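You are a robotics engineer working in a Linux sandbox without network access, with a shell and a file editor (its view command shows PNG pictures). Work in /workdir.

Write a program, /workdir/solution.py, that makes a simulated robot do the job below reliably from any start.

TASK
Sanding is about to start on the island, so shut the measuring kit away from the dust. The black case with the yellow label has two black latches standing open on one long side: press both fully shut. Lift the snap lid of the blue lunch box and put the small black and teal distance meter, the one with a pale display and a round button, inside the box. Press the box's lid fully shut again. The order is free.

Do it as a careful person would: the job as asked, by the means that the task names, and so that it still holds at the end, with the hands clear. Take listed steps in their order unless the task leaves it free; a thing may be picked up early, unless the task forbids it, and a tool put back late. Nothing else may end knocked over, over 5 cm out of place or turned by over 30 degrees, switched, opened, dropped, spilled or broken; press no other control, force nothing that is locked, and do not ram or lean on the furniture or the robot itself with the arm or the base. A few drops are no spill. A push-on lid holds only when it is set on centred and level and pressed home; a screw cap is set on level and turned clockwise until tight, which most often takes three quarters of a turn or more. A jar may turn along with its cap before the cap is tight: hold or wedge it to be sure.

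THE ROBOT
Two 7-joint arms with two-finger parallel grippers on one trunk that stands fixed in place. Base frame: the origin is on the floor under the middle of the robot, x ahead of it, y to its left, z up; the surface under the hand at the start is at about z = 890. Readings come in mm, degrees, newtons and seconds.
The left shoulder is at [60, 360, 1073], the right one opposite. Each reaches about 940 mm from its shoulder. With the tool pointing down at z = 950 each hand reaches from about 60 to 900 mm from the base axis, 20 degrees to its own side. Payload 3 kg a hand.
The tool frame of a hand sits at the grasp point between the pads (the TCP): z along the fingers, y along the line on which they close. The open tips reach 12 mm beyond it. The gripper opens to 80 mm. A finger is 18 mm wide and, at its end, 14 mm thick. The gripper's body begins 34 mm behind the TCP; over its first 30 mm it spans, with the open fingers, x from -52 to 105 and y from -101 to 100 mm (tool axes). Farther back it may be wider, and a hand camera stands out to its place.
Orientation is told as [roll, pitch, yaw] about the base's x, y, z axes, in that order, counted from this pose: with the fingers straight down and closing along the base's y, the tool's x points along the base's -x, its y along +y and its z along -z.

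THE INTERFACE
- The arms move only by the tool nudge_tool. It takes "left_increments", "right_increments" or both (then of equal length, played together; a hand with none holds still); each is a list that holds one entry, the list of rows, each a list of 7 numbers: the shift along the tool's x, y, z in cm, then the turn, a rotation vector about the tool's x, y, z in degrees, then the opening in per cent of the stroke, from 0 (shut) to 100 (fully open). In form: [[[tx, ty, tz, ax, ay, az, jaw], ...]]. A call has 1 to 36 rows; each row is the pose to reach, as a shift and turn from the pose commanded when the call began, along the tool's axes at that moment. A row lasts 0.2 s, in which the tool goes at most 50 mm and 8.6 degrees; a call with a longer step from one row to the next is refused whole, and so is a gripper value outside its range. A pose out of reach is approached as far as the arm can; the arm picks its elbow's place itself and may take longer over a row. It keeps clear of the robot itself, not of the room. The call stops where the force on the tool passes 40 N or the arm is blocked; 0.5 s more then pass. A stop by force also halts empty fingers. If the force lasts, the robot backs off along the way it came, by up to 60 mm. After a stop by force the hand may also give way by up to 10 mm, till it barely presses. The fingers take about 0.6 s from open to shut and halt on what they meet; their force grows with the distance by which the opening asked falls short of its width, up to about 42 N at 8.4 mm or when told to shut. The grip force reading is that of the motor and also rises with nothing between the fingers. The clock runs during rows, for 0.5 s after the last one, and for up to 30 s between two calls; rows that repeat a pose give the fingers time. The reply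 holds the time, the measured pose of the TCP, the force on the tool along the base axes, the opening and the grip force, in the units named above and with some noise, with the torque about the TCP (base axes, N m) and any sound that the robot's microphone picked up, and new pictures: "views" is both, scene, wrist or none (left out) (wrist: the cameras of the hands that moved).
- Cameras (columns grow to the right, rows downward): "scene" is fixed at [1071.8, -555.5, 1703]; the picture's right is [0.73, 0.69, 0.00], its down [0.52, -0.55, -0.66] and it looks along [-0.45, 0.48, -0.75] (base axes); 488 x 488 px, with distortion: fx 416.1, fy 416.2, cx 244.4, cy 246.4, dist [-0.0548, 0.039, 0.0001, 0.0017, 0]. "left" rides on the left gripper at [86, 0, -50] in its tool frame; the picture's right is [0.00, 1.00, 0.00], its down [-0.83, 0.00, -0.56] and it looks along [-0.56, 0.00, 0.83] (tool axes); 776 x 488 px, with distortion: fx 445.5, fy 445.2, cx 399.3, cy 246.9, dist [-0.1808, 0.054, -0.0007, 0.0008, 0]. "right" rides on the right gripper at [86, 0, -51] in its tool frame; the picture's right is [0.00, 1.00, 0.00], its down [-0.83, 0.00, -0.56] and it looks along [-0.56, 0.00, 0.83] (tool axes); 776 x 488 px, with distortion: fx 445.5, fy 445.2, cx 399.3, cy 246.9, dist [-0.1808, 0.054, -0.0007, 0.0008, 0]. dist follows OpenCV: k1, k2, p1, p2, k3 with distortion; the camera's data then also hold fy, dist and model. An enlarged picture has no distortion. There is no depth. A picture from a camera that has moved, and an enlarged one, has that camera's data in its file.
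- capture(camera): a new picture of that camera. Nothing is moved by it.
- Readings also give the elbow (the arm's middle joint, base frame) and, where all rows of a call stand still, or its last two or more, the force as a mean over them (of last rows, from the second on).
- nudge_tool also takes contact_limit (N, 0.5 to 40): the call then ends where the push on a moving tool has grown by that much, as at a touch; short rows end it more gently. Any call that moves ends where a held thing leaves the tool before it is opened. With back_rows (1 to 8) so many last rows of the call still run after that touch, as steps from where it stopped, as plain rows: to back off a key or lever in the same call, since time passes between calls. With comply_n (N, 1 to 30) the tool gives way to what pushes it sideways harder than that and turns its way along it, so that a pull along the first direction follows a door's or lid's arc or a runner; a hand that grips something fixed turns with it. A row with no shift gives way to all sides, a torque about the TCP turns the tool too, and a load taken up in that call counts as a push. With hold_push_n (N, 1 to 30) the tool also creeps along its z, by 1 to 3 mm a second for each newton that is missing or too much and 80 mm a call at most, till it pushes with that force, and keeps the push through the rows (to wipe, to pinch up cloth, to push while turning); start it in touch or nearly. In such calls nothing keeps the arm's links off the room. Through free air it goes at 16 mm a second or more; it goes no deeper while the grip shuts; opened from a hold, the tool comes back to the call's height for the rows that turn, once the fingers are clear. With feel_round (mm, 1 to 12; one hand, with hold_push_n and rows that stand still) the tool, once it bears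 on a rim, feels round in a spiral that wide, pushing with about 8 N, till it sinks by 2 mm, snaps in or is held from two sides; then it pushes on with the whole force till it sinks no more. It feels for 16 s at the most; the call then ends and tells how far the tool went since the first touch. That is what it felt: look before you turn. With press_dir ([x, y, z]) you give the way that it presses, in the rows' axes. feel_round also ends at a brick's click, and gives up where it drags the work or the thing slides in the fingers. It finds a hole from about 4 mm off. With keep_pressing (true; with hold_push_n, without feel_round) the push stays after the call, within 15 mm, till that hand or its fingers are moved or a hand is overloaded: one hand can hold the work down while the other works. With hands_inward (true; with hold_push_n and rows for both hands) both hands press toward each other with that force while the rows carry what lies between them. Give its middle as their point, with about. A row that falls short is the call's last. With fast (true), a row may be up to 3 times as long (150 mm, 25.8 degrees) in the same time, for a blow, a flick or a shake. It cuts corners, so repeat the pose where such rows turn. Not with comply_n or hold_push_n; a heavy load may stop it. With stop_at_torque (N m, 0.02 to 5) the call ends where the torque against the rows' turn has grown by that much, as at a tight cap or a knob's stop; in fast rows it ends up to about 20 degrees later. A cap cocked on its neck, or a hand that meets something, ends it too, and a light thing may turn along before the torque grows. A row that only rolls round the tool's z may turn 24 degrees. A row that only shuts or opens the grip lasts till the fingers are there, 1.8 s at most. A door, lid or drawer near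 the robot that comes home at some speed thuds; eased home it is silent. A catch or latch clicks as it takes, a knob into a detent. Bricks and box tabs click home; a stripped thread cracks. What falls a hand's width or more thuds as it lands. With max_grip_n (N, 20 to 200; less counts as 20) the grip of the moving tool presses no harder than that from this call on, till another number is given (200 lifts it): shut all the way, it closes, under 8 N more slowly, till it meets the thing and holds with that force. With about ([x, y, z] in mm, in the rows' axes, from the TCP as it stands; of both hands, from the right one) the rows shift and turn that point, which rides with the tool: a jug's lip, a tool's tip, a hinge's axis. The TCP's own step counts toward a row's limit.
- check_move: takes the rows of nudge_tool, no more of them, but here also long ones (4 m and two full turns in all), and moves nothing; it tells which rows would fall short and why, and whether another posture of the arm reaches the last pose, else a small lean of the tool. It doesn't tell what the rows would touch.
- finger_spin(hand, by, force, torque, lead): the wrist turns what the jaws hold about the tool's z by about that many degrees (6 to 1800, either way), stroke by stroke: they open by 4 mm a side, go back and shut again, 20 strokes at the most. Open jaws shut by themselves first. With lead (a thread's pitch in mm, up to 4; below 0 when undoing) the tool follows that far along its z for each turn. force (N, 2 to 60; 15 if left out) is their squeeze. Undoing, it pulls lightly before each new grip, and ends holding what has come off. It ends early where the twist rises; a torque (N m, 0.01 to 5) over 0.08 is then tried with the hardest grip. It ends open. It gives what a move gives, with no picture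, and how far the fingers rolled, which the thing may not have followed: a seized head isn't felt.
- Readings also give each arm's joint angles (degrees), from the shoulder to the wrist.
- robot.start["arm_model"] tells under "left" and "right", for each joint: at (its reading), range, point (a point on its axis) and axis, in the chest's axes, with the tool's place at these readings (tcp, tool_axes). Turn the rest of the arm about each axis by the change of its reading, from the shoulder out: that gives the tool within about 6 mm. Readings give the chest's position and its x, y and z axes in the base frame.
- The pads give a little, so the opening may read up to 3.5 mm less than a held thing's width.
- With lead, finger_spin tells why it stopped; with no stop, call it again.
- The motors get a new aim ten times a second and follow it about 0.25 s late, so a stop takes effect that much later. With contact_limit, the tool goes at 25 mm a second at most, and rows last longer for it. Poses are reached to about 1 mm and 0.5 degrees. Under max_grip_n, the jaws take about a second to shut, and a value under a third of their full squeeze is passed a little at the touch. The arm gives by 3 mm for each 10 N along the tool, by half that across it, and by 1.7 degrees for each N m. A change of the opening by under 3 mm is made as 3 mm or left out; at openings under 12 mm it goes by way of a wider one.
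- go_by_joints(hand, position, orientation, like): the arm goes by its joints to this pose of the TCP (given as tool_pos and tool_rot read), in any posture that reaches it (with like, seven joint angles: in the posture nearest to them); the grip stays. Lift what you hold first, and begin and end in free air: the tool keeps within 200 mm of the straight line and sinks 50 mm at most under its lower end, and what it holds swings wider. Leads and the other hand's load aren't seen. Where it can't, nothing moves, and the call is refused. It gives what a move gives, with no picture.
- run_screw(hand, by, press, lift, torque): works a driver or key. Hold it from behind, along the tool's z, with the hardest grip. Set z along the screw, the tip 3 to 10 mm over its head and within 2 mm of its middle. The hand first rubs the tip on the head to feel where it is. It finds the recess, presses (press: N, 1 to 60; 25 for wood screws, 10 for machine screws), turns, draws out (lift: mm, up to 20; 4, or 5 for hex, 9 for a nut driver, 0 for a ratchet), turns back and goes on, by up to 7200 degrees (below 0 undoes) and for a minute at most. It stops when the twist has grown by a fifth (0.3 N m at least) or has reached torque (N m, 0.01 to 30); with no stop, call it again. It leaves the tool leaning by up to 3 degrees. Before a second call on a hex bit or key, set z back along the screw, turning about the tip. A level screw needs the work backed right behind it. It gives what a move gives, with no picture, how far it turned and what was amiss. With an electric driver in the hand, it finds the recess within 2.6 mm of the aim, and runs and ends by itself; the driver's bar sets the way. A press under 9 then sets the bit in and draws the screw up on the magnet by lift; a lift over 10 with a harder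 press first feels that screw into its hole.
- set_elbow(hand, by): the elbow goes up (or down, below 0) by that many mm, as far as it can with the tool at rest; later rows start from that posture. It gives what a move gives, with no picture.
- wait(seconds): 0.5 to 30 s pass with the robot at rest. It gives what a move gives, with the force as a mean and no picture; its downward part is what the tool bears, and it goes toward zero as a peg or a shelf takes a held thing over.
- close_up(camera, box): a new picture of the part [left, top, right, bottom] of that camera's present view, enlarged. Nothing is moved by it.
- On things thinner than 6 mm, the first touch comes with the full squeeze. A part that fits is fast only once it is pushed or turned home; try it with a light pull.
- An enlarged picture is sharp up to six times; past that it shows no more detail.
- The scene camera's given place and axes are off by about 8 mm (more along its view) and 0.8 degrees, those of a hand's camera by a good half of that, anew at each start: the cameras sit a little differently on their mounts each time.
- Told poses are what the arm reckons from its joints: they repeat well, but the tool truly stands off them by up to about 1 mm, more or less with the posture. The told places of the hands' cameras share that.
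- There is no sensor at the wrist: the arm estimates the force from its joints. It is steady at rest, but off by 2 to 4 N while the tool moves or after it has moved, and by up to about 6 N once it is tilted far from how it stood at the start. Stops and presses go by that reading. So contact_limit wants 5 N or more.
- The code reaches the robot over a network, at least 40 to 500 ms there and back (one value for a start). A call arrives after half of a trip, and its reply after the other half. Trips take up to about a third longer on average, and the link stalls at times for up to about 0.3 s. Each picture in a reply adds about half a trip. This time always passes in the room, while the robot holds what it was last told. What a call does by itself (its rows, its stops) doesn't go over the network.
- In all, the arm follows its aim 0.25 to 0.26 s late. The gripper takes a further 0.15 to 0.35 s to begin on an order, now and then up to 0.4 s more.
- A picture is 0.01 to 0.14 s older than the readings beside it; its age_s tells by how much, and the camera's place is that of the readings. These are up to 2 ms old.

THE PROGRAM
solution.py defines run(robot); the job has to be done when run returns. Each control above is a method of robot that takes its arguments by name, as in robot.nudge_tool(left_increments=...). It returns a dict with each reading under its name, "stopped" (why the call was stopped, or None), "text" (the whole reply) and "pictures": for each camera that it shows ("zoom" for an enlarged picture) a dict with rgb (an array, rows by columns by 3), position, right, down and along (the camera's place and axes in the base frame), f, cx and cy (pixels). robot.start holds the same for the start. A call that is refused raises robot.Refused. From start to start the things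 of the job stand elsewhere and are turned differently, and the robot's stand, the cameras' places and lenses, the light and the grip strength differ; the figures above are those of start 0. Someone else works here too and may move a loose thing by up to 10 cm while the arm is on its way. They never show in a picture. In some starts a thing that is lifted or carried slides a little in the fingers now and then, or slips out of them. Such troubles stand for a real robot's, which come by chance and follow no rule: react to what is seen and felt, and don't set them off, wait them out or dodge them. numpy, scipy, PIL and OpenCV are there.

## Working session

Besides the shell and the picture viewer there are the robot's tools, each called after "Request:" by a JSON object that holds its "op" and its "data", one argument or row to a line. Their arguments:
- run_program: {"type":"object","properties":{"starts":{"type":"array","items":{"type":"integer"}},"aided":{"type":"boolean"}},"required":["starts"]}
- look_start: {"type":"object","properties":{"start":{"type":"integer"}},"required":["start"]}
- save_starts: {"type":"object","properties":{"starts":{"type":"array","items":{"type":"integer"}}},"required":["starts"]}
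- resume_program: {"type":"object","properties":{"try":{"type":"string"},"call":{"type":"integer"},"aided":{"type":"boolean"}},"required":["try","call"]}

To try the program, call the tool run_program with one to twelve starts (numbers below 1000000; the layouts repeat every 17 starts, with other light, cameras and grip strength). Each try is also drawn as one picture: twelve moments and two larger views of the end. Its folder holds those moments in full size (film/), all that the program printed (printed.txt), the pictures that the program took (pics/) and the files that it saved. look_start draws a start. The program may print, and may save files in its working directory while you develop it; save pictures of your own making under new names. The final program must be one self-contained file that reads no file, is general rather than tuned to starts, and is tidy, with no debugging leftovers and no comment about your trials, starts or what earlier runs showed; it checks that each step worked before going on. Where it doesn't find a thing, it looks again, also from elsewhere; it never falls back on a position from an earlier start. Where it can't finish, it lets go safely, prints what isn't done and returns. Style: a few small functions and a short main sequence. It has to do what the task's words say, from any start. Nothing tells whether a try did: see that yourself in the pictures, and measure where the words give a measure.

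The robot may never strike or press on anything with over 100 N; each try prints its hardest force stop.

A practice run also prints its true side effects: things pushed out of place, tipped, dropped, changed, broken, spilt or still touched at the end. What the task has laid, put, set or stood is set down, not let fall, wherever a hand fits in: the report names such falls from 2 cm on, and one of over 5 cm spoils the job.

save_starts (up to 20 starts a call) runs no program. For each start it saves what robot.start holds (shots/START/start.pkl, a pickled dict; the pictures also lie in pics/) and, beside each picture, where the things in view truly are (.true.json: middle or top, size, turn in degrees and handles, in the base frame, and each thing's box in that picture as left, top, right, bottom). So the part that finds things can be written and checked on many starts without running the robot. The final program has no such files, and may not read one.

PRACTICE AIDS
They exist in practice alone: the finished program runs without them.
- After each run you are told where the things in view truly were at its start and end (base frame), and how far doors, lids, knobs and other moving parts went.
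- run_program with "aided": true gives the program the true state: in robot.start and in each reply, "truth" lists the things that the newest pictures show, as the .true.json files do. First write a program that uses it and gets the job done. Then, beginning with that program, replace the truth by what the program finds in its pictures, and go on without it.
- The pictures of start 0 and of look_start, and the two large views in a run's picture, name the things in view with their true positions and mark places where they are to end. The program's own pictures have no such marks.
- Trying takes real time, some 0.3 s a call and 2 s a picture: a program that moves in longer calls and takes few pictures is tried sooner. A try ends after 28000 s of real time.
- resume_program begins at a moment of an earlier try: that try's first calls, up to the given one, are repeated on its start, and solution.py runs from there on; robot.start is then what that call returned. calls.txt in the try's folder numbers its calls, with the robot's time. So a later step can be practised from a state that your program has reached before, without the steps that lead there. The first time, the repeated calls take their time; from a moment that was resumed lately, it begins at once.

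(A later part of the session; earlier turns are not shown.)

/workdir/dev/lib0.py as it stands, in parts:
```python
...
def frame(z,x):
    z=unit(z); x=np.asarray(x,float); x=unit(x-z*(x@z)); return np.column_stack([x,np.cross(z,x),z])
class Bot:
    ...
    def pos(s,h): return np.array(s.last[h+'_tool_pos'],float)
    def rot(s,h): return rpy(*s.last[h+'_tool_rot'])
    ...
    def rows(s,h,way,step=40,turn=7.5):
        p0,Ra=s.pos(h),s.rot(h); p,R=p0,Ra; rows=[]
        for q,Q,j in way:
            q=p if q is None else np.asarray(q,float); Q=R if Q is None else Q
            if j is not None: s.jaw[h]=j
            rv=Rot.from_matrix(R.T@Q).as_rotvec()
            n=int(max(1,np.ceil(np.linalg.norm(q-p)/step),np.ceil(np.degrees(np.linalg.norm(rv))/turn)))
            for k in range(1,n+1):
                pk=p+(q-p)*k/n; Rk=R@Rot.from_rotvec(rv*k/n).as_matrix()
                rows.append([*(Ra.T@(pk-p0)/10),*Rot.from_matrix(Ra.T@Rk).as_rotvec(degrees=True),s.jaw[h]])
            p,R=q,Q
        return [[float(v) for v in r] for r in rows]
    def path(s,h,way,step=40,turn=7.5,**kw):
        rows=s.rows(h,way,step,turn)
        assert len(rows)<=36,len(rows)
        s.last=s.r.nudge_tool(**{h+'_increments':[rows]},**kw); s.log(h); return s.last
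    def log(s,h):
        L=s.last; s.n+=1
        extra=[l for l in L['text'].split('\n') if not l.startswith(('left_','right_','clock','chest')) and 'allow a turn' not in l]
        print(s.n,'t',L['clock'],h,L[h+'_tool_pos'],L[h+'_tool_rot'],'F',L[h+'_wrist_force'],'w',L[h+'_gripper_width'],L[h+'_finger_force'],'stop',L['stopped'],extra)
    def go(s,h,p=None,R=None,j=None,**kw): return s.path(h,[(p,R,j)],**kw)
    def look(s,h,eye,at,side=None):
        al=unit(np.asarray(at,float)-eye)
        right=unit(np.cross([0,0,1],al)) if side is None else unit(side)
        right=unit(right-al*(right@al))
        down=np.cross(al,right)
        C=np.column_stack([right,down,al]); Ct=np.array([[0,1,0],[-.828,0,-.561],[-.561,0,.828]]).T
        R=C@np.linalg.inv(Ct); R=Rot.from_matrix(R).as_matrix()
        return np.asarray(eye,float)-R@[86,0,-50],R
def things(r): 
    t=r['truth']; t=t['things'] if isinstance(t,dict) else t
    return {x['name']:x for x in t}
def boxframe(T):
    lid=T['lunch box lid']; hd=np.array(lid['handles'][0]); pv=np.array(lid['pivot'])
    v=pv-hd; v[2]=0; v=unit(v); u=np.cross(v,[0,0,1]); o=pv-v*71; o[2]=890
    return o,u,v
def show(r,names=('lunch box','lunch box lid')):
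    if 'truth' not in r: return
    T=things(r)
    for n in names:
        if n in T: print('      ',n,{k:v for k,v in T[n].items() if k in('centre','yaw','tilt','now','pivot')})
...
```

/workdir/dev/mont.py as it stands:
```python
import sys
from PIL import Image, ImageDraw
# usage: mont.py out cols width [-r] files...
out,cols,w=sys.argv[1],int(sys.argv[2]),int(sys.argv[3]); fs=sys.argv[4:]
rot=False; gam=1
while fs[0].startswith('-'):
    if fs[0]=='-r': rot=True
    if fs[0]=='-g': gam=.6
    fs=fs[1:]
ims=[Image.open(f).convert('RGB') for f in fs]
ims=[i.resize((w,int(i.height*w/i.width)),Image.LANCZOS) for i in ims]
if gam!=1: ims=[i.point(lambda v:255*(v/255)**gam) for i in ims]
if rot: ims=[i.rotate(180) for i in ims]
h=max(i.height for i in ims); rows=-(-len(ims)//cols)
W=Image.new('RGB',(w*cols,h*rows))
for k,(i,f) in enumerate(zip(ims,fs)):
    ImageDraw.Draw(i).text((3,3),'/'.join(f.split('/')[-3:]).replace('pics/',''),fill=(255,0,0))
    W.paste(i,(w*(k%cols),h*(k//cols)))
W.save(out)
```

Request:
{"op": "run_program", "data": {
  "starts": [0],
  "aided": true
}}

```text
start 0: the program ran to its end; ended at 19 s after 10 calls; force stops 0; side effects: none; picture: runs/003_start0/film.png
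truly, at the start (base frame, mm): laser case left latch middle [723.0, 221.0, 942.0], turned to 70.0 degrees (shut 0.0, open 70.0); laser case right latch middle [723.0, 59.0, 942.0], turned to 70.0 degrees (shut 0.0, open 70.0); lunch box lid middle [770.0, -325.0, 957.0], turned to -0.0 degrees (shut 0.0, open 105.0); distance meter middle [685.0, -104.0, 906.0], turned 66.0 degrees; lunch box middle [773.0, -325.0, 911.0], turned -88.0 degrees; laser case lid middle [850.0, 140.0, 986.0], turned to -0.0 degrees (shut 0.0, open 105.0); laser case middle [836.0, 140.0, 922.0], turned -90.0 degrees
truly, at the end (base frame, mm): laser case left latch middle [723.0, 221.0, 942.0], turned to 70.0 degrees (shut 0.0, open 70.0); laser case right latch middle [723.0, 59.0, 942.0], turned to 70.0 degrees (shut 0.0, open 70.0); lunch box lid middle [782.0, -377.0, 957.0], turned to -0.0 degrees (shut 0.0, open 105.0); distance meter middle [685.0, -104.0, 906.0], turned 66.0 degrees; lunch box middle [784.0, -376.0, 911.0], turned -88.0 degrees; distance meter measure button middle [697.0, -77.0, 926.0], slid to -0.0 (shut 0.0, open 4.0); cup hinge middle [853.0, -532.0, 902.0], turned 174.0 degrees; cup hinge middle [858.0, -617.0, 902.0], turned -173.0 degrees; laser case lid middle [850.0, 140.0, 986.0], turned to -0.0 degrees (shut 0.0, open 105.0); rubber mallet middle [1035.0, -485.0, 919.0], turned -90.0 degrees; laser case middle [836.0, 140.0, 922.0], turned -90.0 degrees
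truly, parts that move: laser case left latch turns from 0 (shut) to 70 (open) degrees: 70 at the start, 70 to 70 on the way, 70 at the end; laser case right latch turns from 0 (shut) to 70 (open) degrees: 70 at the start, 70 to 70 on the way, 70 at the end; lunch box lid turns from 0 (shut) to 105 (open) degrees: -0 at the start, -0 to -0 on the way, -0 at the end; laser case lid turns from 0 (shut) to 105 (open) degrees: -0 at the start, -0 to -0 on the way, -0 at the end; distance meter measure button slides from 0 (shut) to 4 (open) mm: -0 at the start, -0 to -0 on the way, -0 at the end
1 t 2.2 right [682.7, -328.8, 1022.1] [-0.1, 0.0, 2.5] F [-0.1, 0.2, 1.3] w 80.0 0.0 stop None []
2 t 4.1 right [683.1, -328.4, 941.9] [-0.1, -0.1, 2.6] F [-1.3, 0.0, 1.7] w 80.0 0.0 stop None []
3 t 8.1 right [697.7, -328.8, 942.2] [0.1, 0.1, 2.1] F [-1.3, 1.0, 1.5] w 80.0 0.0 stop None []
       lunch box {'centre': [784.0, -377.0, 911.0], 'yaw': -88.0, 'tilt': 0}
       lunch box lid {'centre': [781.0, -377.0, 957.0], 'pivot': [854.0, -374.0, 934.0], 'now': -0.0}
4 t 9.7 right [698.2, -328.4, 942.3] [0.1, 0.1, 2.0] F [-0.6, 1.4, 1.1] w 0.0 32.4 stop None []
       lunch box {'centre': [784.0, -376.0, 911.0], 'yaw': -88.0, 'tilt': 0}
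       lunch box lid {'centre': [782.0, -377.0, 957.0], 'pivot': [855.0, -374.0, 934.0], 'now': -0.0}
5 t 10.9 right [698.7, -328.4, 944.6] [0.1, 0.8, 2.6] F [-0.7, 0.6, 1.0] w 0.0 32.6 stop None []
       lunch box {'centre': [784.0, -376.0, 911.0], 'yaw': -88.0, 'tilt': 0}
       lunch box lid {'centre': [782.0, -377.0, 957.0], 'pivot': [855.0, -374.0, 934.0], 'now': -0.0}
6 t 12.2 right [697.9, -328.3, 947.2] [-0.1, 2.3, 2.5] F [0.0, 1.8, 0.1] w 0.0 32.5 stop None []
       lunch box {'centre': [784.0, -376.0, 911.0], 'yaw': -88.0, 'tilt': 0}
       lunch box lid {'centre': [782.0, -377.0, 957.0], 'pivot': [855.0, -374.0, 934.0], 'now': -0.0}
7 t 13.4 right [699.1, -328.3, 950.2] [0.2, 3.1, 2.2] F [1.3, 0.8, 1.1] w 0.0 32.2 stop None []
       lunch box {'centre': [784.0, -376.0, 911.0], 'yaw': -88.0, 'tilt': 0}
       lunch box lid {'centre': [782.0, -377.0, 957.0], 'pivot': [855.0, -374.0, 934.0], 'now': -0.0}
8 t 14.8 right [699.4, -328.4, 954.7] [0.0, 4.5, 2.2] F [0.2, -1.2, 0.9] w 0.0 32.4 stop None []
       lunch box {'centre': [784.0, -376.0, 911.0], 'yaw': -88.0, 'tilt': 0}
       lunch box lid {'centre': [782.0, -377.0, 957.0], 'pivot': [855.0, -374.0, 934.0], 'now': -0.0}
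9 t 16.4 right [700.7, -328.4, 962.5] [0.0, 8.4, 2.7] F [-0.1, 0.9, -0.3] w 0.0 32.4 stop None []
       lunch box {'centre': [784.0, -376.0, 911.0], 'yaw': -88.0, 'tilt': 0}
       lunch box lid {'centre': [782.0, -377.0, 957.0], 'pivot': [855.0, -374.0, 934.0], 'now': -0.0}
10 t 18.5 right [703.2, -327.5, 972.3] [-0.1, 11.6, 2.3] F [-1.2, 1.1, -0.1] w 0.0 32.6 stop None []
       lunch box {'centre': [784.0, -376.0, 911.0], 'yaw': -88.0, 'tilt': 0}
       lunch box lid {'centre': [782.0, -377.0, 957.0], 'pivot': [855.0, -374.0, 934.0], 'now': -0.0}
```

```bash
cd /workdir; d=$(ls -d runs/* | tail -1); cat $d/printed.txt; ls $d/pics/*.png
```

```text
1 t 2.2 right [682.7, -328.8, 1022.1] [-0.1, 0.0, 2.5] F [-0.1, 0.2, 1.3] w 80.0 0.0 stop None []
2 t 4.1 right [683.1, -328.4, 941.9] [-0.1, -0.1, 2.6] F [-1.3, 0.0, 1.7] w 80.0 0.0 stop None []
3 t 8.1 right [697.7, -328.8, 942.2] [0.1, 0.1, 2.1] F [-1.3, 1.0, 1.5] w 80.0 0.0 stop None []
       lunch box {'centre': [784.0, -377.0, 911.0], 'yaw': -88.0, 'tilt': 0}
       lunch box lid {'centre': [781.0, -377.0, 957.0], 'pivot': [854.0, -374.0, 934.0], 'now': -0.0}
4 t 9.7 right [698.2, -328.4, 942.3] [0.1, 0.1, 2.0] F [-0.6, 1.4, 1.1] w 0.0 32.4 stop None []
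       lunch box {'centre': [784.0, -376.0, 911.0], 'yaw': -88.0, 'tilt': 0}
       lunch box lid {'centre': [782.0, -377.0, 957.0], 'pivot': [855.0, -374.0, 934.0], 'now': -0.0}
5 t 10.9 right [698.7, -328.4, 944.6] [0.1, 0.8, 2.6] F [-0.7, 0.6, 1.0] w 0.0 32.6 stop None []
       lunch box {'centre': [784.0, -376.0, 911.0], 'yaw': -88.0, 'tilt': 0}
       lunch box lid {'centre': [782.0, -377.0, 957.0], 'pivot': [855.0, -374.0, 934.0], 'now': -0.0}
6 t 12.2 right [697.9, -328.3, 947.2] [-0.1, 2.3, 2.5] F [0.0, 1.8, 0.1] w 0.0 32.5 stop None []
       lunch box {'centre': [784.0, -376.0, 911.0], 'yaw': -88.0, 'tilt': 0}
       lunch box lid {'centre': [782.0, -377.0, 957.0], 'pivot': [855.0, -374.0, 934.0], 'now': -0.0}
7 t 13.4 right [699.1, -328.3, 950.2] [0.2, 3.1, 2.2] F [1.3, 0.8, 1.1] w 0.0 32.2 stop None []
       lunch box {'centre': [784.0, -376.0, 911.0], 'yaw': -88.0, 'tilt': 0}
       lunch box lid {'centre': [782.0, -377.0, 957.0], 'pivot': [855.0, -374.0, 934.0], 'now': -0.0}
8 t 14.8 right [699.4, -328.4, 954.7] [0.0, 4.5, 2.2] F [0.2, -1.2, 0.9] w 0.0 32.4 stop None []
       lunch box {'centre': [784.0, -376.0, 911.0], 'yaw': -88.0, 'tilt': 0}
       lunch box lid {'centre': [782.0, -377.0, 957.0], 'pivot': [855.0, -374.0, 934.0], 'now': -0.0}
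9 t 16.4 right [700.7, -328.4, 962.5] [0.0, 8.4, 2.7] F [-0.1, 0.9, -0.3] w 0.0 32.4 stop None []
       lunch box {'centre': [784.0, -376.0, 911.0], 'yaw': -88.0, 'tilt': 0}
       lunch box lid {'centre': [782.0, -377.0, 957.0], 'pivot': [855.0, -374.0, 934.0], 'now': -0.0}
10 t 18.5 right [703.2, -327.5, 972.3] [-0.1, 11.6, 2.3] F [-1.2, 1.1, -0.1] w 0.0 32.6 stop None []
       lunch box {'centre': [784.0, -376.0, 911.0], 'yaw': -88.0, 'tilt': 0}
       lunch box lid {'centre': [782.0, -377.0, 957.0], 'pivot': [855.0, -374.0, 934.0], 'now': -0.0}
runs/003_start0/pics/000_left.png
runs/003_start0/pics/000_right.png
runs/003_start0/pics/000_scene.png
runs/003_start0/pics/002_right.png
runs/003_start0/pics/003_right.png
runs/003_start0/pics/003_scene.png
runs/003_start0/pics/004_right.png
runs/003_start0/pics/004_scene.png
runs/003_start0/pics/005_right.png
runs/003_start0/pics/005_scene.png
runs/003_start0/pics/006_right.png
runs/003_start0/pics/006_scene.png
runs/003_start0/pics/007_right.png
runs/003_start0/pics/007_scene.png
runs/003_start0/pics/008_right.png
runs/003_start0/pics/008_scene.png
runs/003_start0/pics/009_right.png
runs/003_start0/pics/009_scene.png
runs/003_start0/pics/010_right.png
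runs/003_start0/pics/010_scene.png
```

```bash
cd /workdir; P=runs/003_start0/pics; python3 dev/mont.py dev/m.png 2 600 $P/002_right.png $P/003_right.png $P/003_scene.png $P/004_scene.png
```

```text
(no output)
```

View /workdir/dev/m.png

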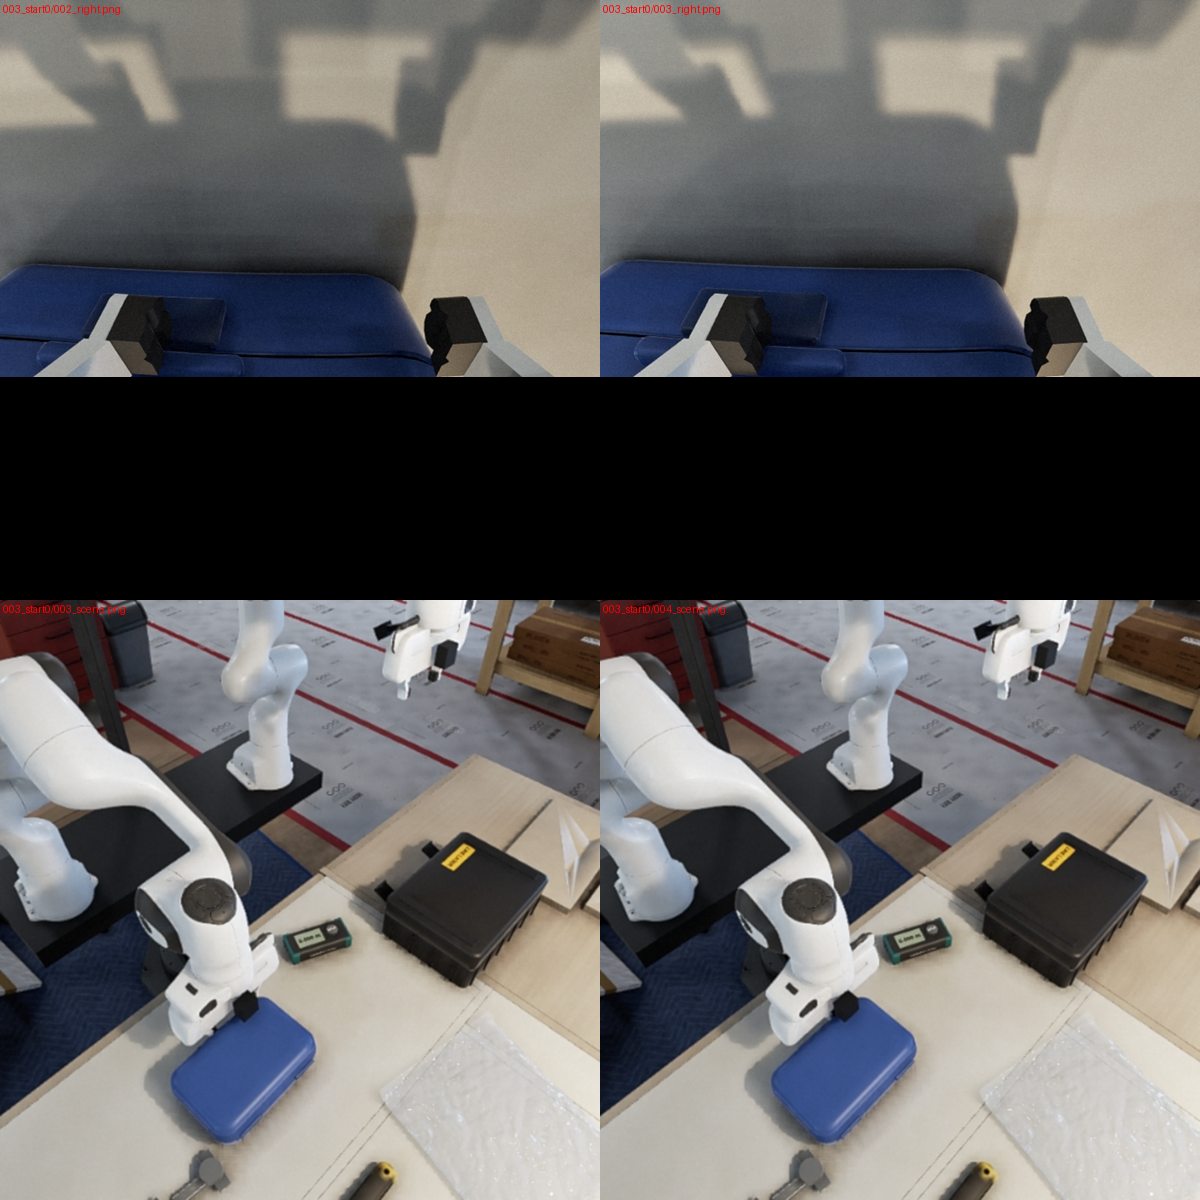

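```bash
cd /workdir; python3 - <<'E'
s=open('dev/lib0.py').read()
s=s.replace("s.n=0\n","s.n=0; s.cmd={h:(s.pos(h),s.rot(h)) for h in('left','right')}\n")
s=s.replace("p0,Ra=s.pos(h),s.rot(h); p,R","p0,Ra=s.cmd[h]; p,R")
s=s.replace("        return [[float(v) for v in r] for r in rows]","        s.cmd[h]=(p,R)\n        return [[float(v) for v in r] for r in rows]")
s=s.replace("s.log(h); return s.last","s.log(h)\n        if s.last['stopped'] or 'out of reach' in s.last['text'] or 'hold_push_n' in kw or 'comply_n' in kw: s.cmd[h]=(s.pos(h),s.rot(h))\n        return s.last")
open('dev/lib0.py','w').write(s)
E
cat > dev/e2.py <<'E'
def run(robot):
    b=Bot(robot); h='right'
    T=things(robot.start); o,u,v=boxframe(T)
    R=frame(-Z,-v)
    g=o-v*80+Z*52
    b.go(h,g+Z*80-v*10,R,100,views='both'); show(b.last)
    o,u,v=boxframe(things(b.last)); R=frame(-Z,-v); g=o-v*80+Z*52
    b.go(h,g+Z*60-v*10,R,100)
    b.go(h,g-v*10,R,step=15,views='wrist'); show(b.last)
    b.go(h,g+v*2,R,step=2,views='wrist'); show(b.last)
    b.go(h,None,None,0,views='both'); show(b.last)
    p=b.cmd[h][0]; pv=o+v*71+Z*44
    for a in (1,2,3,5,8,12):
        Q=Rot.from_rotvec(-u*np.radians(a)).as_matrix()
        b.go(h,pv+Q@(p-pv),Q@R,step=2,views='wrist'); show(b.last)
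E
cat dev/lib0.py dev/e2.py > solution.py
```

```text
(no output)
```

Request:
{"op": "run_program", "data": {
  "starts": [0],
  "aided": true
}}

```text
start 0: the program ran to its end; ended at 17 s after 11 calls; force stops 0; side effects: lunch box lid is still touched; picture: runs/004_start0/film.png
truly, at the start (base frame, mm): laser case left latch middle [723.0, 221.0, 942.0], turned to 70.0 degrees (shut 0.0, open 70.0); laser case right latch middle [723.0, 59.0, 942.0], turned to 70.0 degrees (shut 0.0, open 70.0); lunch box lid middle [770.0, -325.0, 957.0], turned to -0.0 degrees (shut 0.0, open 105.0); distance meter middle [685.0, -104.0, 906.0], turned 66.0 degrees; lunch box middle [773.0, -325.0, 911.0], turned -88.0 degrees; laser case lid middle [850.0, 140.0, 986.0], turned to -0.0 degrees (shut 0.0, open 105.0); laser case middle [836.0, 140.0, 922.0], turned -90.0 degrees
truly, at the end (base frame, mm): laser case left latch middle [723.0, 221.0, 942.0], turned to 70.0 degrees (shut 0.0, open 70.0); laser case right latch middle [723.0, 59.0, 942.0], turned to 70.0 degrees (shut 0.0, open 70.0); lunch box lid middle [777.0, -325.0, 972.0], turned to 12.1 degrees (shut 0.0, open 105.0); distance meter middle [685.0, -104.0, 906.0], turned 66.0 degrees; lunch box middle [773.0, -325.0, 911.0], turned -88.0 degrees; distance meter measure button middle [697.0, -77.0, 926.0], slid to -0.0 (shut 0.0, open 4.0); cup hinge middle [853.0, -532.0, 902.0], turned 174.0 degrees; cup hinge middle [858.0, -617.0, 902.0], turned -173.0 degrees; laser case lid middle [850.0, 140.0, 986.0], turned to -0.0 degrees (shut 0.0, open 105.0); rubber mallet middle [1035.0, -485.0, 919.0], turned -90.0 degrees; laser case middle [836.0, 140.0, 922.0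], turned -90.0 degrees
truly, parts that move: laser case left latch turns from 0 (shut) to 70 (open) degrees: 70 at the start, 70 to 70 on the way, 70 at the end; laser case right latch turns from 0 (shut) to 70 (open) degrees: 70 at the start, 70 to 70 on the way, 70 at the end; lunch box lid turns from 0 (shut) to 105 (open) degrees: -0 at the start, -0 to 12.1 on the way, 12.1 at the end; laser case lid turns from 0 (shut) to 105 (open) degrees: -0 at the start, -0 to -0 on the way, -0 at the end; distance meter measure button slides from 0 (shut) to 4 (open) mm: -0 at the start, -0 to -0 on the way, -0 at the end
3 t 4.7 right [682.9, -328.5, 941.5] [-0.1, -0.1, 2.5] F [0.4, 0.1, 0.3] w 80.0 0.1 stop None []
       lunch box {'centre': [773.0, -325.0, 911.0], 'yaw': -88.0, 'tilt': 0}
       lunch box lid {'centre': [770.0, -325.0, 957.0], 'pivot': [844.0, -322.0, 934.0], 'now': -0.0}
4 t 6.9 right [694.9, -328.1, 941.7] [-0.1, -0.1, 2.6] F [-0.2, 1.8, 0.8] w 80.0 0.0 stop None []
       lunch box {'centre': [773.0, -325.0, 911.0], 'yaw': -88.0, 'tilt': 0}
       lunch box lid {'centre': [770.0, -325.0, 957.0], 'pivot': [844.0, -322.0, 934.0], 'now': -0.0}
5 t 8.8 right [694.8, -328.1, 941.7] [-0.2, -0.1, 2.5] F [-1.4, 0.7, 0.4] w 69.6 42.1 stop None []
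       lunch box {'centre': [773.0, -325.0, 912.0], 'yaw': -88.0, 'tilt': 0}
       lunch box lid {'centre': [770.0, -325.0, 957.0], 'pivot': [844.0, -322.0, 935.0], 'now': -0.0}
6 t 10.0 right [694.8, -328.2, 944.0] [-0.2, 1.0, 2.5] F [-0.8, 0.1, 0.9] w 69.6 42.3 stop None []
       lunch box {'centre': [773.0, -325.0, 912.0], 'yaw': -88.0, 'tilt': 0}
       lunch box lid {'centre': [771.0, -325.0, 958.0], 'pivot': [844.0, -322.0, 935.0], 'now': 0.9}
7 t 11.2 right [695.0, -328.1, 946.5] [-0.2, 1.9, 2.6] F [-0.1, 1.2, -0.9] w 69.6 42.1 stop None []
       lunch box {'centre': [773.0, -325.0, 912.0], 'yaw': -88.0, 'tilt': 0}
       lunch box lid {'centre': [771.0, -325.0, 959.0], 'pivot': [844.0, -322.0, 935.0], 'now': 1.9}
8 t 12.3 right [695.4, -328.1, 949.2] [-0.2, 3.0, 2.5] F [-0.9, 0.3, 1.8] w 69.6 42.2 stop None []
       lunch box {'centre': [773.0, -325.0, 912.0], 'yaw': -88.0, 'tilt': 0}
       lunch box lid {'centre': [772.0, -325.0, 961.0], 'pivot': [844.0, -322.0, 935.0], 'now': 3.0}
9 t 13.7 right [695.7, -328.2, 954.4] [-0.1, 4.9, 2.5] F [-0.7, 1.2, -0.4] w 69.6 42.1 stop None []
       lunch box {'centre': [773.0, -325.0, 912.0], 'yaw': -88.0, 'tilt': 0}
       lunch box lid {'centre': [772.0, -325.0, 963.0], 'pivot': [844.0, -322.0, 935.0], 'now': 5.0}
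10 t 15.2 right [697.7, -328.6, 962.6] [-0.1, 8.0, 2.5] F [1.0, 1.4, -1.0] w 69.6 41.9 stop None []
       lunch box {'centre': [773.0, -326.0, 912.0], 'yaw': -88.0, 'tilt': 0}
       lunch box lid {'centre': [775.0, -325.0, 967.0], 'pivot': [844.0, -323.0, 935.0], 'now': 8.1}
11 t 17.1 right [699.6, -328.0, 972.7] [-0.1, 12.1, 2.4] F [-1.1, 1.9, -0.1] w 69.6 41.8 stop None []
       lunch box {'centre': [773.0, -325.0, 912.0], 'yaw': -88.0, 'tilt': 0}
       lunch box lid {'centre': [777.0, -325.0, 972.0], 'pivot': [844.0, -322.0, 935.0], 'now': 12.1}
```

```bash
cd /workdir; cat > dev/e3.py <<'E'
def run(robot):
    b=Bot(robot); h='right'; b.jaw[h]=0
    T=things(robot.start); show(robot.start)
    yaw=np.radians(-87.6); u=np.array([np.cos(yaw),np.sin(yaw),0]); v=np.array([-u[1],u[0],0]); o=np.array([773,-325,890.])
    p,R=b.cmd[h]; pv=o+v*71+Z*44
    def arc(a):
        Q=Rot.from_rotvec(-u*np.radians(a)).as_matrix(); return pv+Q@(p-pv),Q@R,None
    b.path(h,[arc(a) for a in range(2,19,2)],views='both'); show(b.last)
    b.go(h,None,None,100,views='both'); show(b.last)
    b.last=robot.wait(seconds=3)
    b.go(h,b.cmd[h][0]-v*60+Z*30,None,views='both'); show(b.last)
    q,Q=b.look(h,o-v*230+Z*130,o+Z*60)
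    b.go(h,q,Q,views='both'); show(b.last)
E
cat dev/lib0.py dev/e3.py > solution.py
```

```text
(no output)
```

Request:
{"op": "resume_program", "data": {
  "try": "004_start0",
  "call": 11,
  "aided": true
}}

```text
start 0: the program ran to its end; ended at 29 s after 5 calls; force stops 0; side effects: none; picture: runs/005_start0/film.png
truly, at the start (base frame, mm): laser case left latch middle [723.0, 221.0, 942.0], turned to 70.0 degrees (shut 0.0, open 70.0); laser case right latch middle [723.0, 59.0, 942.0], turned to 70.0 degrees (shut 0.0, open 70.0); lunch box lid middle [770.0, -325.0, 957.0], turned to -0.0 degrees (shut 0.0, open 105.0); distance meter middle [685.0, -104.0, 906.0], turned 66.0 degrees; lunch box middle [773.0, -325.0, 911.0], turned -88.0 degrees; laser case lid middle [850.0, 140.0, 986.0], turned to -0.0 degrees (shut 0.0, open 105.0); laser case middle [836.0, 140.0, 922.0], turned -90.0 degrees
truly, at the end (base frame, mm): laser case left latch middle [723.0, 221.0, 942.0], turned to 70.0 degrees (shut 0.0, open 70.0); laser case right latch middle [723.0, 59.0, 942.0], turned to 70.0 degrees (shut 0.0, open 70.0); lunch box lid middle [770.0, -326.0, 957.0], turned to -0.0 degrees (shut 0.0, open 105.0); distance meter middle [685.0, -104.0, 906.0], turned 66.0 degrees; lunch box middle [773.0, -326.0, 911.0], turned -88.0 degrees; distance meter measure button middle [697.0, -77.0, 926.0], slid to -0.0 (shut 0.0, open 4.0); cup hinge middle [853.0, -532.0, 902.0], turned 174.0 degrees; cup hinge middle [858.0, -617.0, 902.0], turned -173.0 degrees; laser case lid middle [850.0, 140.0, 986.0], turned to -0.0 degrees (shut 0.0, open 105.0); laser case middle [836.0, 140.0, 922.0], turned -90.0 degrees
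truly, parts that move: laser case left latch turns from 0 (shut) to 70 (open) degrees: 70 at the start, 70 to 70 on the way, 70 at the end; laser case right latch turns from 0 (shut) to 70 (open) degrees: 70 at the start, 70 to 70 on the way, 70 at the end; lunch box lid turns from 0 (shut) to 105 (open) degrees: -0 at the start, -0 to 30.4 on the way, -0 at the end; laser case lid turns from 0 (shut) to 105 (open) degrees: -0 at the start, -0 to -0 on the way, -0 at the end; distance meter measure button slides from 0 (shut) to 4 (open) mm: -0 at the start, -0 to -0 on the way, -0 at the end
       lunch box {'centre': [773.0, -325.0, 912.0], 'yaw': -88.0, 'tilt': 0}
       lunch box lid {'centre': [777.0, -325.0, 972.0], 'pivot': [844.0, -322.0, 935.0], 'now': 12.1}
1 t 19.7 right [719.0, -327.9, 1016.3] [0.0, 29.9, 2.3] F [-1.8, 1.2, 2.8] w 69.6 42.1 stop None []
       lunch box {'centre': [773.0, -326.0, 911.0], 'yaw': -88.0, 'tilt': 0}
       lunch box lid {'centre': [792.0, -325.0, 991.0], 'pivot': [844.0, -323.0, 934.0], 'now': 30.4}
2 t 21.2 right [718.6, -327.5, 1015.4] [0.0, 29.9, 2.3] F [-1.0, 1.5, 0.9] w 79.5 0.0 stop None ['heard: click']
       lunch box {'centre': [773.0, -326.0, 911.0], 'yaw': -88.0, 'tilt': 0}
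       lunch box lid {'centre': [770.0, -326.0, 957.0], 'pivot': [844.0, -323.0, 934.0], 'now': -0.0}
3 t 26.1 right [658.9, -330.1, 1045.4] [-0.1, 29.9, 2.3] F [-0.1, 0.7, 0.5] w 79.5 0.2 stop None []
       lunch box {'centre': [773.0, -326.0, 911.0], 'yaw': -88.0, 'tilt': 0}
       lunch box lid {'centre': [770.0, -326.0, 957.0], 'pivot': [844.0, -323.0, 934.0], 'now': -0.0}
4 t 28.9 right [641.4, -331.6, 1035.6] [0.1, -39.0, 2.3] F [-0.3, 1.3, 1.8] w 79.5 0.1 stop None []
       lunch box {'centre': [773.0, -326.0, 911.0], 'yaw': -88.0, 'tilt': 0}
       lunch box lid {'centre': [770.0, -326.0, 957.0], 'pivot': [844.0, -323.0, 934.0], 'now': -0.0}
```

```bash
cd /workdir; cat > dev/e4.py <<'E'
def tilted(u,v,phi):
    return Rot.from_rotvec(-u*np.radians(phi)).as_matrix()@frame(-Z,-v)
def run(robot):
    b=Bot(robot); h='right'
    C=np.array([-6,0,9.])
    def pose(th,phi,out=0):
        Q=Rot.from_rotvec(-u*np.radians(th)).as_matrix(); R=tilted(u,v,phi)
        return o+v*71+Z*44+Q@(-v*(144+out)+Z*6)-R@C,R
    o,u,v=boxframe(things(robot.start))
    p,R=pose(0,-20,15)
    b.go(h,p+Z*80,R,100,views='both'); show(b.last)
    o,u,v=boxframe(things(b.last))
    p,R=pose(0,-20,15)
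    b.go(h,p,R,step=15,views='wrist'); show(b.last)
    b.go(h,*pose(0,-20,-2),step=2,views='wrist'); show(b.last)
    o,u,v=boxframe(things(b.last))
    b.go(h,*pose(0,-20,0),step=2,views='wrist'); show(b.last)
    b.go(h,None,None,68/.8,views='wrist'); show(b.last)
    b.path(h,[(*pose(t,-20+t),None) for t in range(1,11)],views='wrist'); show(b.last)
    for t0 in range(10,90,20):
        b.path(h,[(*pose(t,-10-(t-10)/8),None) for t in range(t0+2,t0+21,2)],views='both'); show(b.last)
    b.go(h,None,None,100,views='both'); show(b.last)
    b.go(h,b.cmd[h][0]-v*80+Z*50,None,views='both'); show(b.last)
E
cat dev/lib0.py dev/e4.py > solution.py
```

```text
(no output)
```

Request:
{"op": "run_program", "data": {
  "starts": [0],
  "aided": true
}}

```text
start 0: the program crashed; ended at 7 s after 3 calls; force stops 0; side effects: none; picture: runs/006_start0/film.png
truly, at the start (base frame, mm): laser case left latch middle [723.0, 221.0, 942.0], turned to 70.0 degrees (shut 0.0, open 70.0); laser case right latch middle [723.0, 59.0, 942.0], turned to 70.0 degrees (shut 0.0, open 70.0); lunch box lid middle [770.0, -325.0, 957.0], turned to -0.0 degrees (shut 0.0, open 105.0); distance meter middle [685.0, -104.0, 906.0], turned 66.0 degrees; lunch box middle [773.0, -325.0, 911.0], turned -88.0 degrees; laser case lid middle [850.0, 140.0, 986.0], turned to -0.0 degrees (shut 0.0, open 105.0); laser case middle [836.0, 140.0, 922.0], turned -90.0 degrees
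truly, at the end (base frame, mm): laser case left latch middle [723.0, 221.0, 942.0], turned to 70.0 degrees (shut 0.0, open 70.0); laser case right latch middle [723.0, 59.0, 942.0], turned to 70.0 degrees (shut 0.0, open 70.0); lunch box lid middle [843.0, -276.0, 957.0], turned to -0.0 degrees (shut 0.0, open 105.0); distance meter middle [685.0, -104.0, 906.0], turned 66.0 degrees; lunch box middle [846.0, -276.0, 911.0], turned -86.0 degrees; distance meter measure button middle [697.0, -77.0, 926.0], slid to -0.0 (shut 0.0, open 4.0); cup hinge middle [853.0, -532.0, 902.0], turned 174.0 degrees; cup hinge middle [858.0, -617.0, 902.0], turned -173.0 degrees; laser case lid middle [850.0, 140.0, 986.0], turned to -0.0 degrees (shut 0.0, open 105.0); rubber mallet middle [1035.0, -485.0, 919.0], turned -90.0 degrees; laser case middle [836.0, 140.0, 922.0], turned -90.0 degrees
truly, parts that move: laser case left latch turns from 0 (shut) to 70 (open) degrees: 70 at the start, 70 to 70 on the way, 70 at the end; laser case right latch turns from 0 (shut) to 70 (open) degrees: 70 at the start, 70 to 70 on the way, 70 at the end; lunch box lid turns from 0 (shut) to 105 (open) degrees: -0 at the start, -0 to -0 on the way, -0 at the end; laser case lid turns from 0 (shut) to 105 (open) degrees: -0 at the start, -0 to -0 on the way, -0 at the end; distance meter measure button slides from 0 (shut) to 4 (open) mm: -0 at the start, -0 to -0 on the way, -0 at the end
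1 t 2.2 right [675.8, -329.2, 1027.2] [0.2, -19.7, 2.3] F [0.7, 0.8, 1.1] w 80.0 0.0 stop None []
       lunch box {'centre': [773.0, -325.0, 911.0], 'yaw': -88.0, 'tilt': 0}
       lunch box lid {'centre': [770.0, -325.0, 957.0], 'pivot': [844.0, -322.0, 934.0], 'now': -0.0}
2 t 4.3 right [676.0, -329.2, 946.2] [0.2, -19.7, 2.4] F [-0.7, 1.2, 1.6] w 80.0 0.1 stop None []
       lunch box {'centre': [846.0, -276.0, 911.0], 'yaw': -86.0, 'tilt': 0}
       lunch box lid {'centre': [843.0, -276.0, 957.0], 'pivot': [916.0, -271.0, 934.0], 'now': -0.0}
3 t 6.8 right [693.3, -328.6, 946.8] [0.1, -19.7, 2.4] F [-0.6, 1.9, 1.3] w 80.0 0.0 stop None []
       lunch box {'centre': [846.0, -276.0, 911.0], 'yaw': -86.0, 'tilt': 0}
       lunch box lid {'centre': [843.0, -276.0, 957.0], 'pivot': [916.0, -271.0, 934.0], 'now': -0.0}
Traceback (most recent call last):
  File "solution.py", line 77, in run
    b.go(h,*pose(0,-20,0),step=2,views='wrist'); show(b.last)
    ~~~~^^^^^^^^^^^^^^^^^^^^^^^^^^^^^^^^^^^^^^^
  File "solution.py", line 39, in go
    def go(s,h,p=None,R=None,j=None,**kw): return s.path(h,[(p,R,j)],**kw)
                                                  ~~~~~~^^^^^^^^^^^^^^^^^^
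  File "solution.py", line 31, in path
    assert len(rows)<=36,len(rows)
           ^^^^^^^^^^^^^
AssertionError: 43
```

```bash
cd /workdir; d=$(ls -d runs/* | tail -1); head -22 $d/printed.txt
```

```text
1 t 2.2 right [675.8, -329.2, 1027.2] [0.2, -19.7, 2.3] F [0.7, 0.8, 1.1] w 80.0 0.0 stop None []
       lunch box {'centre': [773.0, -325.0, 911.0], 'yaw': -88.0, 'tilt': 0}
       lunch box lid {'centre': [770.0, -325.0, 957.0], 'pivot': [844.0, -322.0, 934.0], 'now': -0.0}
2 t 4.3 right [676.0, -329.2, 946.2] [0.2, -19.7, 2.4] F [-0.7, 1.2, 1.6] w 80.0 0.1 stop None []
       lunch box {'centre': [846.0, -276.0, 911.0], 'yaw': -86.0, 'tilt': 0}
       lunch box lid {'centre': [843.0, -276.0, 957.0], 'pivot': [916.0, -271.0, 934.0], 'now': -0.0}
3 t 6.8 right [693.3, -328.6, 946.8] [0.1, -19.7, 2.4] F [-0.6, 1.9, 1.3] w 80.0 0.0 stop None []
       lunch box {'centre': [846.0, -276.0, 911.0], 'yaw': -86.0, 'tilt': 0}
       lunch box lid {'centre': [843.0, -276.0, 957.0], 'pivot': [916.0, -271.0, 934.0], 'now': -0.0}
Traceback (most recent call last):
  File "solution.py", line 77, in run
    b.go(h,*pose(0,-20,0),step=2,views='wrist'); show(b.last)
    ~~~~^^^^^^^^^^^^^^^^^^^^^^^^^^^^^^^^^^^^^^^
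  File "solution.py", line 39, in go
    def go(s,h,p=None,R=None,j=None,**kw): return s.path(h,[(p,R,j)],**kw)
                                                  ~~~~~~^^^^^^^^^^^^^^^^^^
  File "solution.py", line 31, in path
    assert len(rows)<=36,len(rows)
```

```bash
cd /workdir; python3 - <<'E'
s=open('dev/lib0.py').read()
s+='''
def tilted(u,v,phi):
    return Rot.from_rotvec(-u*np.radians(phi)).as_matrix()@frame(-Z,-v)
'''
open('dev/lib0.py','w').write(s)
E
cat > dev/e4.py <<'E'
def run(robot):
    b=Bot(robot); h='right'
    C=np.array([-6,0,9.])
    def pose(th,phi,out=0):
        Q=Rot.from_rotvec(-u*np.radians(th)).as_matrix(); R=tilted(u,v,phi)
        return o+v*71+Z*44+Q@(-v*(144+out)+Z*6)-R@C,R
    for k in range(3):
        o,u,v=boxframe(things(b.last))
        p,R=pose(0,-20,15)
        b.go(h,p+Z*80,R,100)
        b.go(h,p,R,step=15,views='wrist'); show(b.last)
        if np.linalg.norm(boxframe(things(b.last))[0]-o)<3: break
        b.go(h,p+Z*80,R,100,views='both')
    b.go(h,*pose(0,-20,-2),step=2,views='wrist'); show(b.last)
    o,u,v=boxframe(things(b.last))
    b.go(h,*pose(0,-20,0),step=2,views='wrist'); show(b.last)
    b.go(h,None,None,68/.8,views='wrist'); show(b.last)
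    b.path(h,[(*pose(t,-20+t),None) for t in range(1,11)],views='wrist'); show(b.last)
    for t0 in range(10,90,20):
        b.path(h,[(*pose(t,-10-(t-10)/6),None) for t in range(t0+2,t0+21,2)],views='both'); show(b.last)
    b.go(h,None,None,100,views='both'); show(b.last)
    b.go(h,b.cmd[h][0]-v*80+Z*50,None,views='both'); show(b.last)
E
cat dev/lib0.py dev/e4.py > solution.py
```

```text
(no output)
```

Request:
{"op": "run_program", "data": {
  "starts": [4],
  "aided": true
}}

```text
start 4: the program ran to its end; ended at 25 s after 12 calls; force stops 0; side effects: none; picture: runs/007_start4/film.png
truly, at the start (base frame, mm): laser case left latch middle [673.0, 171.0, 942.0], turned to 70.0 degrees (shut 0.0, open 70.0); laser case right latch middle [673.0, 9.0, 942.0], turned to 70.0 degrees (shut 0.0, open 70.0); lunch box lid middle [658.0, -357.0, 957.0], turned to -0.0 degrees (shut 0.0, open 105.0); distance meter middle [763.0, -171.0, 906.0], turned -11.0 degrees; lunch box middle [661.0, -357.0, 911.0], turned -87.0 degrees; laser case lid middle [800.0, 90.0, 986.0], turned to -0.0 degrees (shut 0.0, open 105.0)
truly, at the end (base frame, mm): laser case left latch middle [673.0, 171.0, 942.0], turned to 70.0 degrees (shut 0.0, open 70.0); laser case right latch middle [673.0, 9.0, 942.0], turned to 70.0 degrees (shut 0.0, open 70.0); lunch box lid middle [790.0, -350.0, 1000.0], turned to 105.0 degrees (shut 0.0, open 105.0); distance meter middle [763.0, -171.0, 906.0], turned -11.0 degrees; lunch box middle [678.0, -356.0, 911.0], turned -87.0 degrees; distance meter measure button middle [792.0, -177.0, 926.0], slid to -0.0 (shut 0.0, open 4.0); cup hinge middle [803.0, -583.0, 902.0], turned 174.0 degrees; cup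 hinge middle [808.0, -668.0, 902.0], turned -173.0 degrees; laser case lid middle [800.0, 90.0, 986.0], turned to -0.0 degrees (shut 0.0, open 105.0)
truly, parts that move: laser case left latch turns from 0 (shut) to 70 (open) degrees: 70 at the start, 70 to 70 on the way, 70 at the end; laser case right latch turns from 0 (shut) to 70 (open) degrees: 70 at the start, 70 to 70 on the way, 70 at the end; lunch box lid turns from 0 (shut) to 105 (open) degrees: -0 at the start, -0 to 105 on the way, 105 at the end; laser case lid turns from 0 (shut) to 105 (open) degrees: -0 at the start, -0 to -0 on the way, -0 at the end; distance meter measure button slides from 0 (shut) to 4 (open) mm: -0 at the start, -0 to -0 on the way, -0 at the end
 -361.5, 946.4] [0.0, -20.0, 3.4] F [1.7, -0.8, -1.1] w 79.9 0.1 stop None []
       lunch box {'centre': [662.0, -357.0, 911.0], 'yaw': -87.0, 'tilt': 0}
       lunch box lid {'centre': [659.0, -357.0, 957.0], 'pivot': [733.0, -353.0, 934.0], 'now': -0.0}
5 t 8.5 right [580.2, -361.4, 946.4] [0.0, -20.0, 3.4] F [1.7, -0.5, -1.0] w 70.0 7.0 stop None []
       lunch box {'centre': [662.0, -357.0, 911.0], 'yaw': -87.0, 'tilt': 0}
       lunch box lid {'centre': [659.0, -357.0, 957.0], 'pivot': [733.0, -354.0, 934.0], 'now': -0.0}
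6 t 11.2 right [584.7, -361.3, 972.6] [0.1, -9.9, 3.2] F [0.4, -0.2, -0.1] w 70.0 7.6 stop None []
       lunch box {'centre': [662.0, -358.0, 912.0], 'yaw': -87.0, 'tilt': 0}
       lunch box lid {'centre': [664.0, -357.0, 969.0], 'pivot': [733.0, -354.0, 935.0], 'now': 9.9}
7 t 13.9 right [603.4, -360.3, 1018.2] [0.1, -13.4, 3.1] F [-1.2, -1.1, -1.0] w 70.0 6.9 stop None []
       lunch box {'centre': [662.0, -357.0, 912.0], 'yaw': -87.0, 'tilt': 0}
       lunch box lid {'centre': [680.0, -356.0, 991.0], 'pivot': [733.0, -353.0, 934.0], 'now': 29.9}
8 t 16.7 right [636.8, -358.3, 1055.2] [0.0, -16.6, 3.2] F [0.2, 0.1, -0.6] w 70.0 7.0 stop None []
       lunch box {'centre': [661.0, -357.0, 911.0], 'yaw': -87.0, 'tilt': 0}
       lunch box lid {'centre': [702.0, -355.0, 1005.0], 'pivot': [732.0, -353.0, 934.0], 'now': 50.1}
9 t 19.4 right [680.5, -355.8, 1077.4] [0.1, -19.8, 3.0] F [0.6, -1.0, -0.3] w 70.0 6.3 stop None []
       lunch box {'centre': [662.0, -357.0, 911.0], 'yaw': -87.0, 'tilt': 0}
       lunch box lid {'centre': [728.0, -353.0, 1011.0], 'pivot': [733.0, -353.0, 934.0], 'now': 69.8}
10 t 22.2 right [729.4, -353.1, 1085.1] [0.0, -23.2, 2.9] F [-0.7, -0.4, 3.4] w 70.0 6.8 stop None []
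       lunch box {'centre': [678.0, -356.0, 911.0], 'yaw': -87.0, 'tilt': 0}
       lunch box lid {'centre': [763.0, -351.0, 1010.0], 'pivot': [749.0, -352.0, 934.0], 'now': 83.6}
11 t 23.4 right [729.4, -353.3, 1083.6] [0.0, -23.2, 2.9] F [0.1, -1.0, 1.0] w 79.9 0.1 stop None []
       lunch box {'centre': [678.0, -356.0, 911.0], 'yaw': -87.0, 'tilt': 0}
       lunch box lid {'centre': [790.0, -350.0, 1000.0], 'pivot': [749.0, -352.0, 934.0], 'now': 105.0}
12 t 24.7 right [650.2, -357.9, 1133.1] [0.0, -23.3, 2.9] F [0.8, 1.4, -0.2] w 79.9 0.1 stop None []
       lunch box {'centre': [678.0, -356.0, 911.0], 'yaw': -87.0, 'tilt': 0}
       lunch box lid {'centre': [790.0, -350.0, 1000.0], 'pivot': [749.0, -352.0, 934.0], 'now': 105.0}
```

```bash
cd /workdir; d=$(ls -d runs/* | tail -1); head -16 $d/printed.txt
```

```text
1 t 2.2 right [563.9, -362.2, 1026.6] [0.1, -20.0, 2.8] F [0.8, -1.3, 0.0] w 79.9 0.1 stop None []
2 t 4.0 right [564.2, -361.7, 946.8] [0.0, -20.1, 2.8] F [2.3, -0.8, -0.2] w 79.9 0.0 stop None []
       lunch box {'centre': [661.0, -357.0, 911.0], 'yaw': -87.0, 'tilt': 0}
       lunch box lid {'centre': [658.0, -357.0, 957.0], 'pivot': [732.0, -354.0, 934.0], 'now': -0.0}
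3 t 6.5 right [581.0, -361.3, 946.5] [0.0, -20.0, 2.8] F [0.5, -1.0, -1.5] w 79.9 0.1 stop None []
       lunch box {'centre': [662.0, -357.0, 911.0], 'yaw': -87.0, 'tilt': 0}
       lunch box lid {'centre': [659.0, -357.0, 957.0], 'pivot': [733.0, -353.0, 934.0], 'now': -0.0}
4 t 7.4 right [580.1, -361.5, 946.4] [0.0, -20.0, 3.4] F [1.7, -0.8, -1.1] w 79.9 0.1 stop None []
       lunch box {'centre': [662.0, -357.0, 911.0], 'yaw': -87.0, 'tilt': 0}
       lunch box lid {'centre': [659.0, -357.0, 957.0], 'pivot': [733.0, -353.0, 934.0], 'now': -0.0}
5 t 8.5 right [580.2, -361.4, 946.4] [0.0, -20.0, 3.4] F [1.7, -0.5, -1.0] w 70.0 7.0 stop None []
       lunch box {'centre': [662.0, -357.0, 911.0], 'yaw': -87.0, 'tilt': 0}
       lunch box lid {'centre': [659.0, -357.0, 957.0], 'pivot': [733.0, -354.0, 934.0], 'now': -0.0}
6 t 11.2 right [584.7, -361.3, 972.6] [0.1, -9.9, 3.2] F [0.4, -0.2, -0.1] w 70.0 7.6 stop None []
       lunch box {'centre': [662.0, -358.0, 912.0], 'yaw': -87.0, 'tilt': 0}
       lunch box lid {'centre': [664.0, -357.0, 969.0], 'pivot': [733.0, -354.0, 935.0], 'now': 9.9}
```

```bash
cd /workdir; cat > dev/e5.py <<'E'
def run(robot):
    b=Bot(robot); h='left'
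    T=things(robot.start); N=('laser case','laser case left latch','laser case right latch')
    v=np.array([1.,0,0]); u=np.array([0,-1.,0]); R=tilted(u,v,-30); C=np.array([-9,0,12.])
    for n in N[1:]:
        pv=np.array(T[n]['pivot'])
        def at(a,r=30,off=0): 
            a=np.radians(a); return pv+r*(-v*np.sin(a)+Z*np.cos(a))-v*off-R@C
        p=at(100)-v*25
        b.go(h,p+Z*100,R,0)
        b.go(h,p,R,step=20,views='wrist'); show(b.last,N)
        b.path(h,[(at(100),R,None)]+[(at(a),R,None) for a in range(90,15,-10)],step=5,views='both'); show(b.last,N)
        b.go(h,at(0,32,-10),step=1.5,contact_limit=8,views='both'); show(b.last,N)
        b.go(h,at(0,32,-10),step=1.,contact_limit=8,views='both'); show(b.last,N)
        b.go(h,at(0,32,50)+Z*40,None,100,views='both'); show(b.last,N)
E
cat dev/lib0.py dev/e5.py > solution.py
```

```text
(no output)
```

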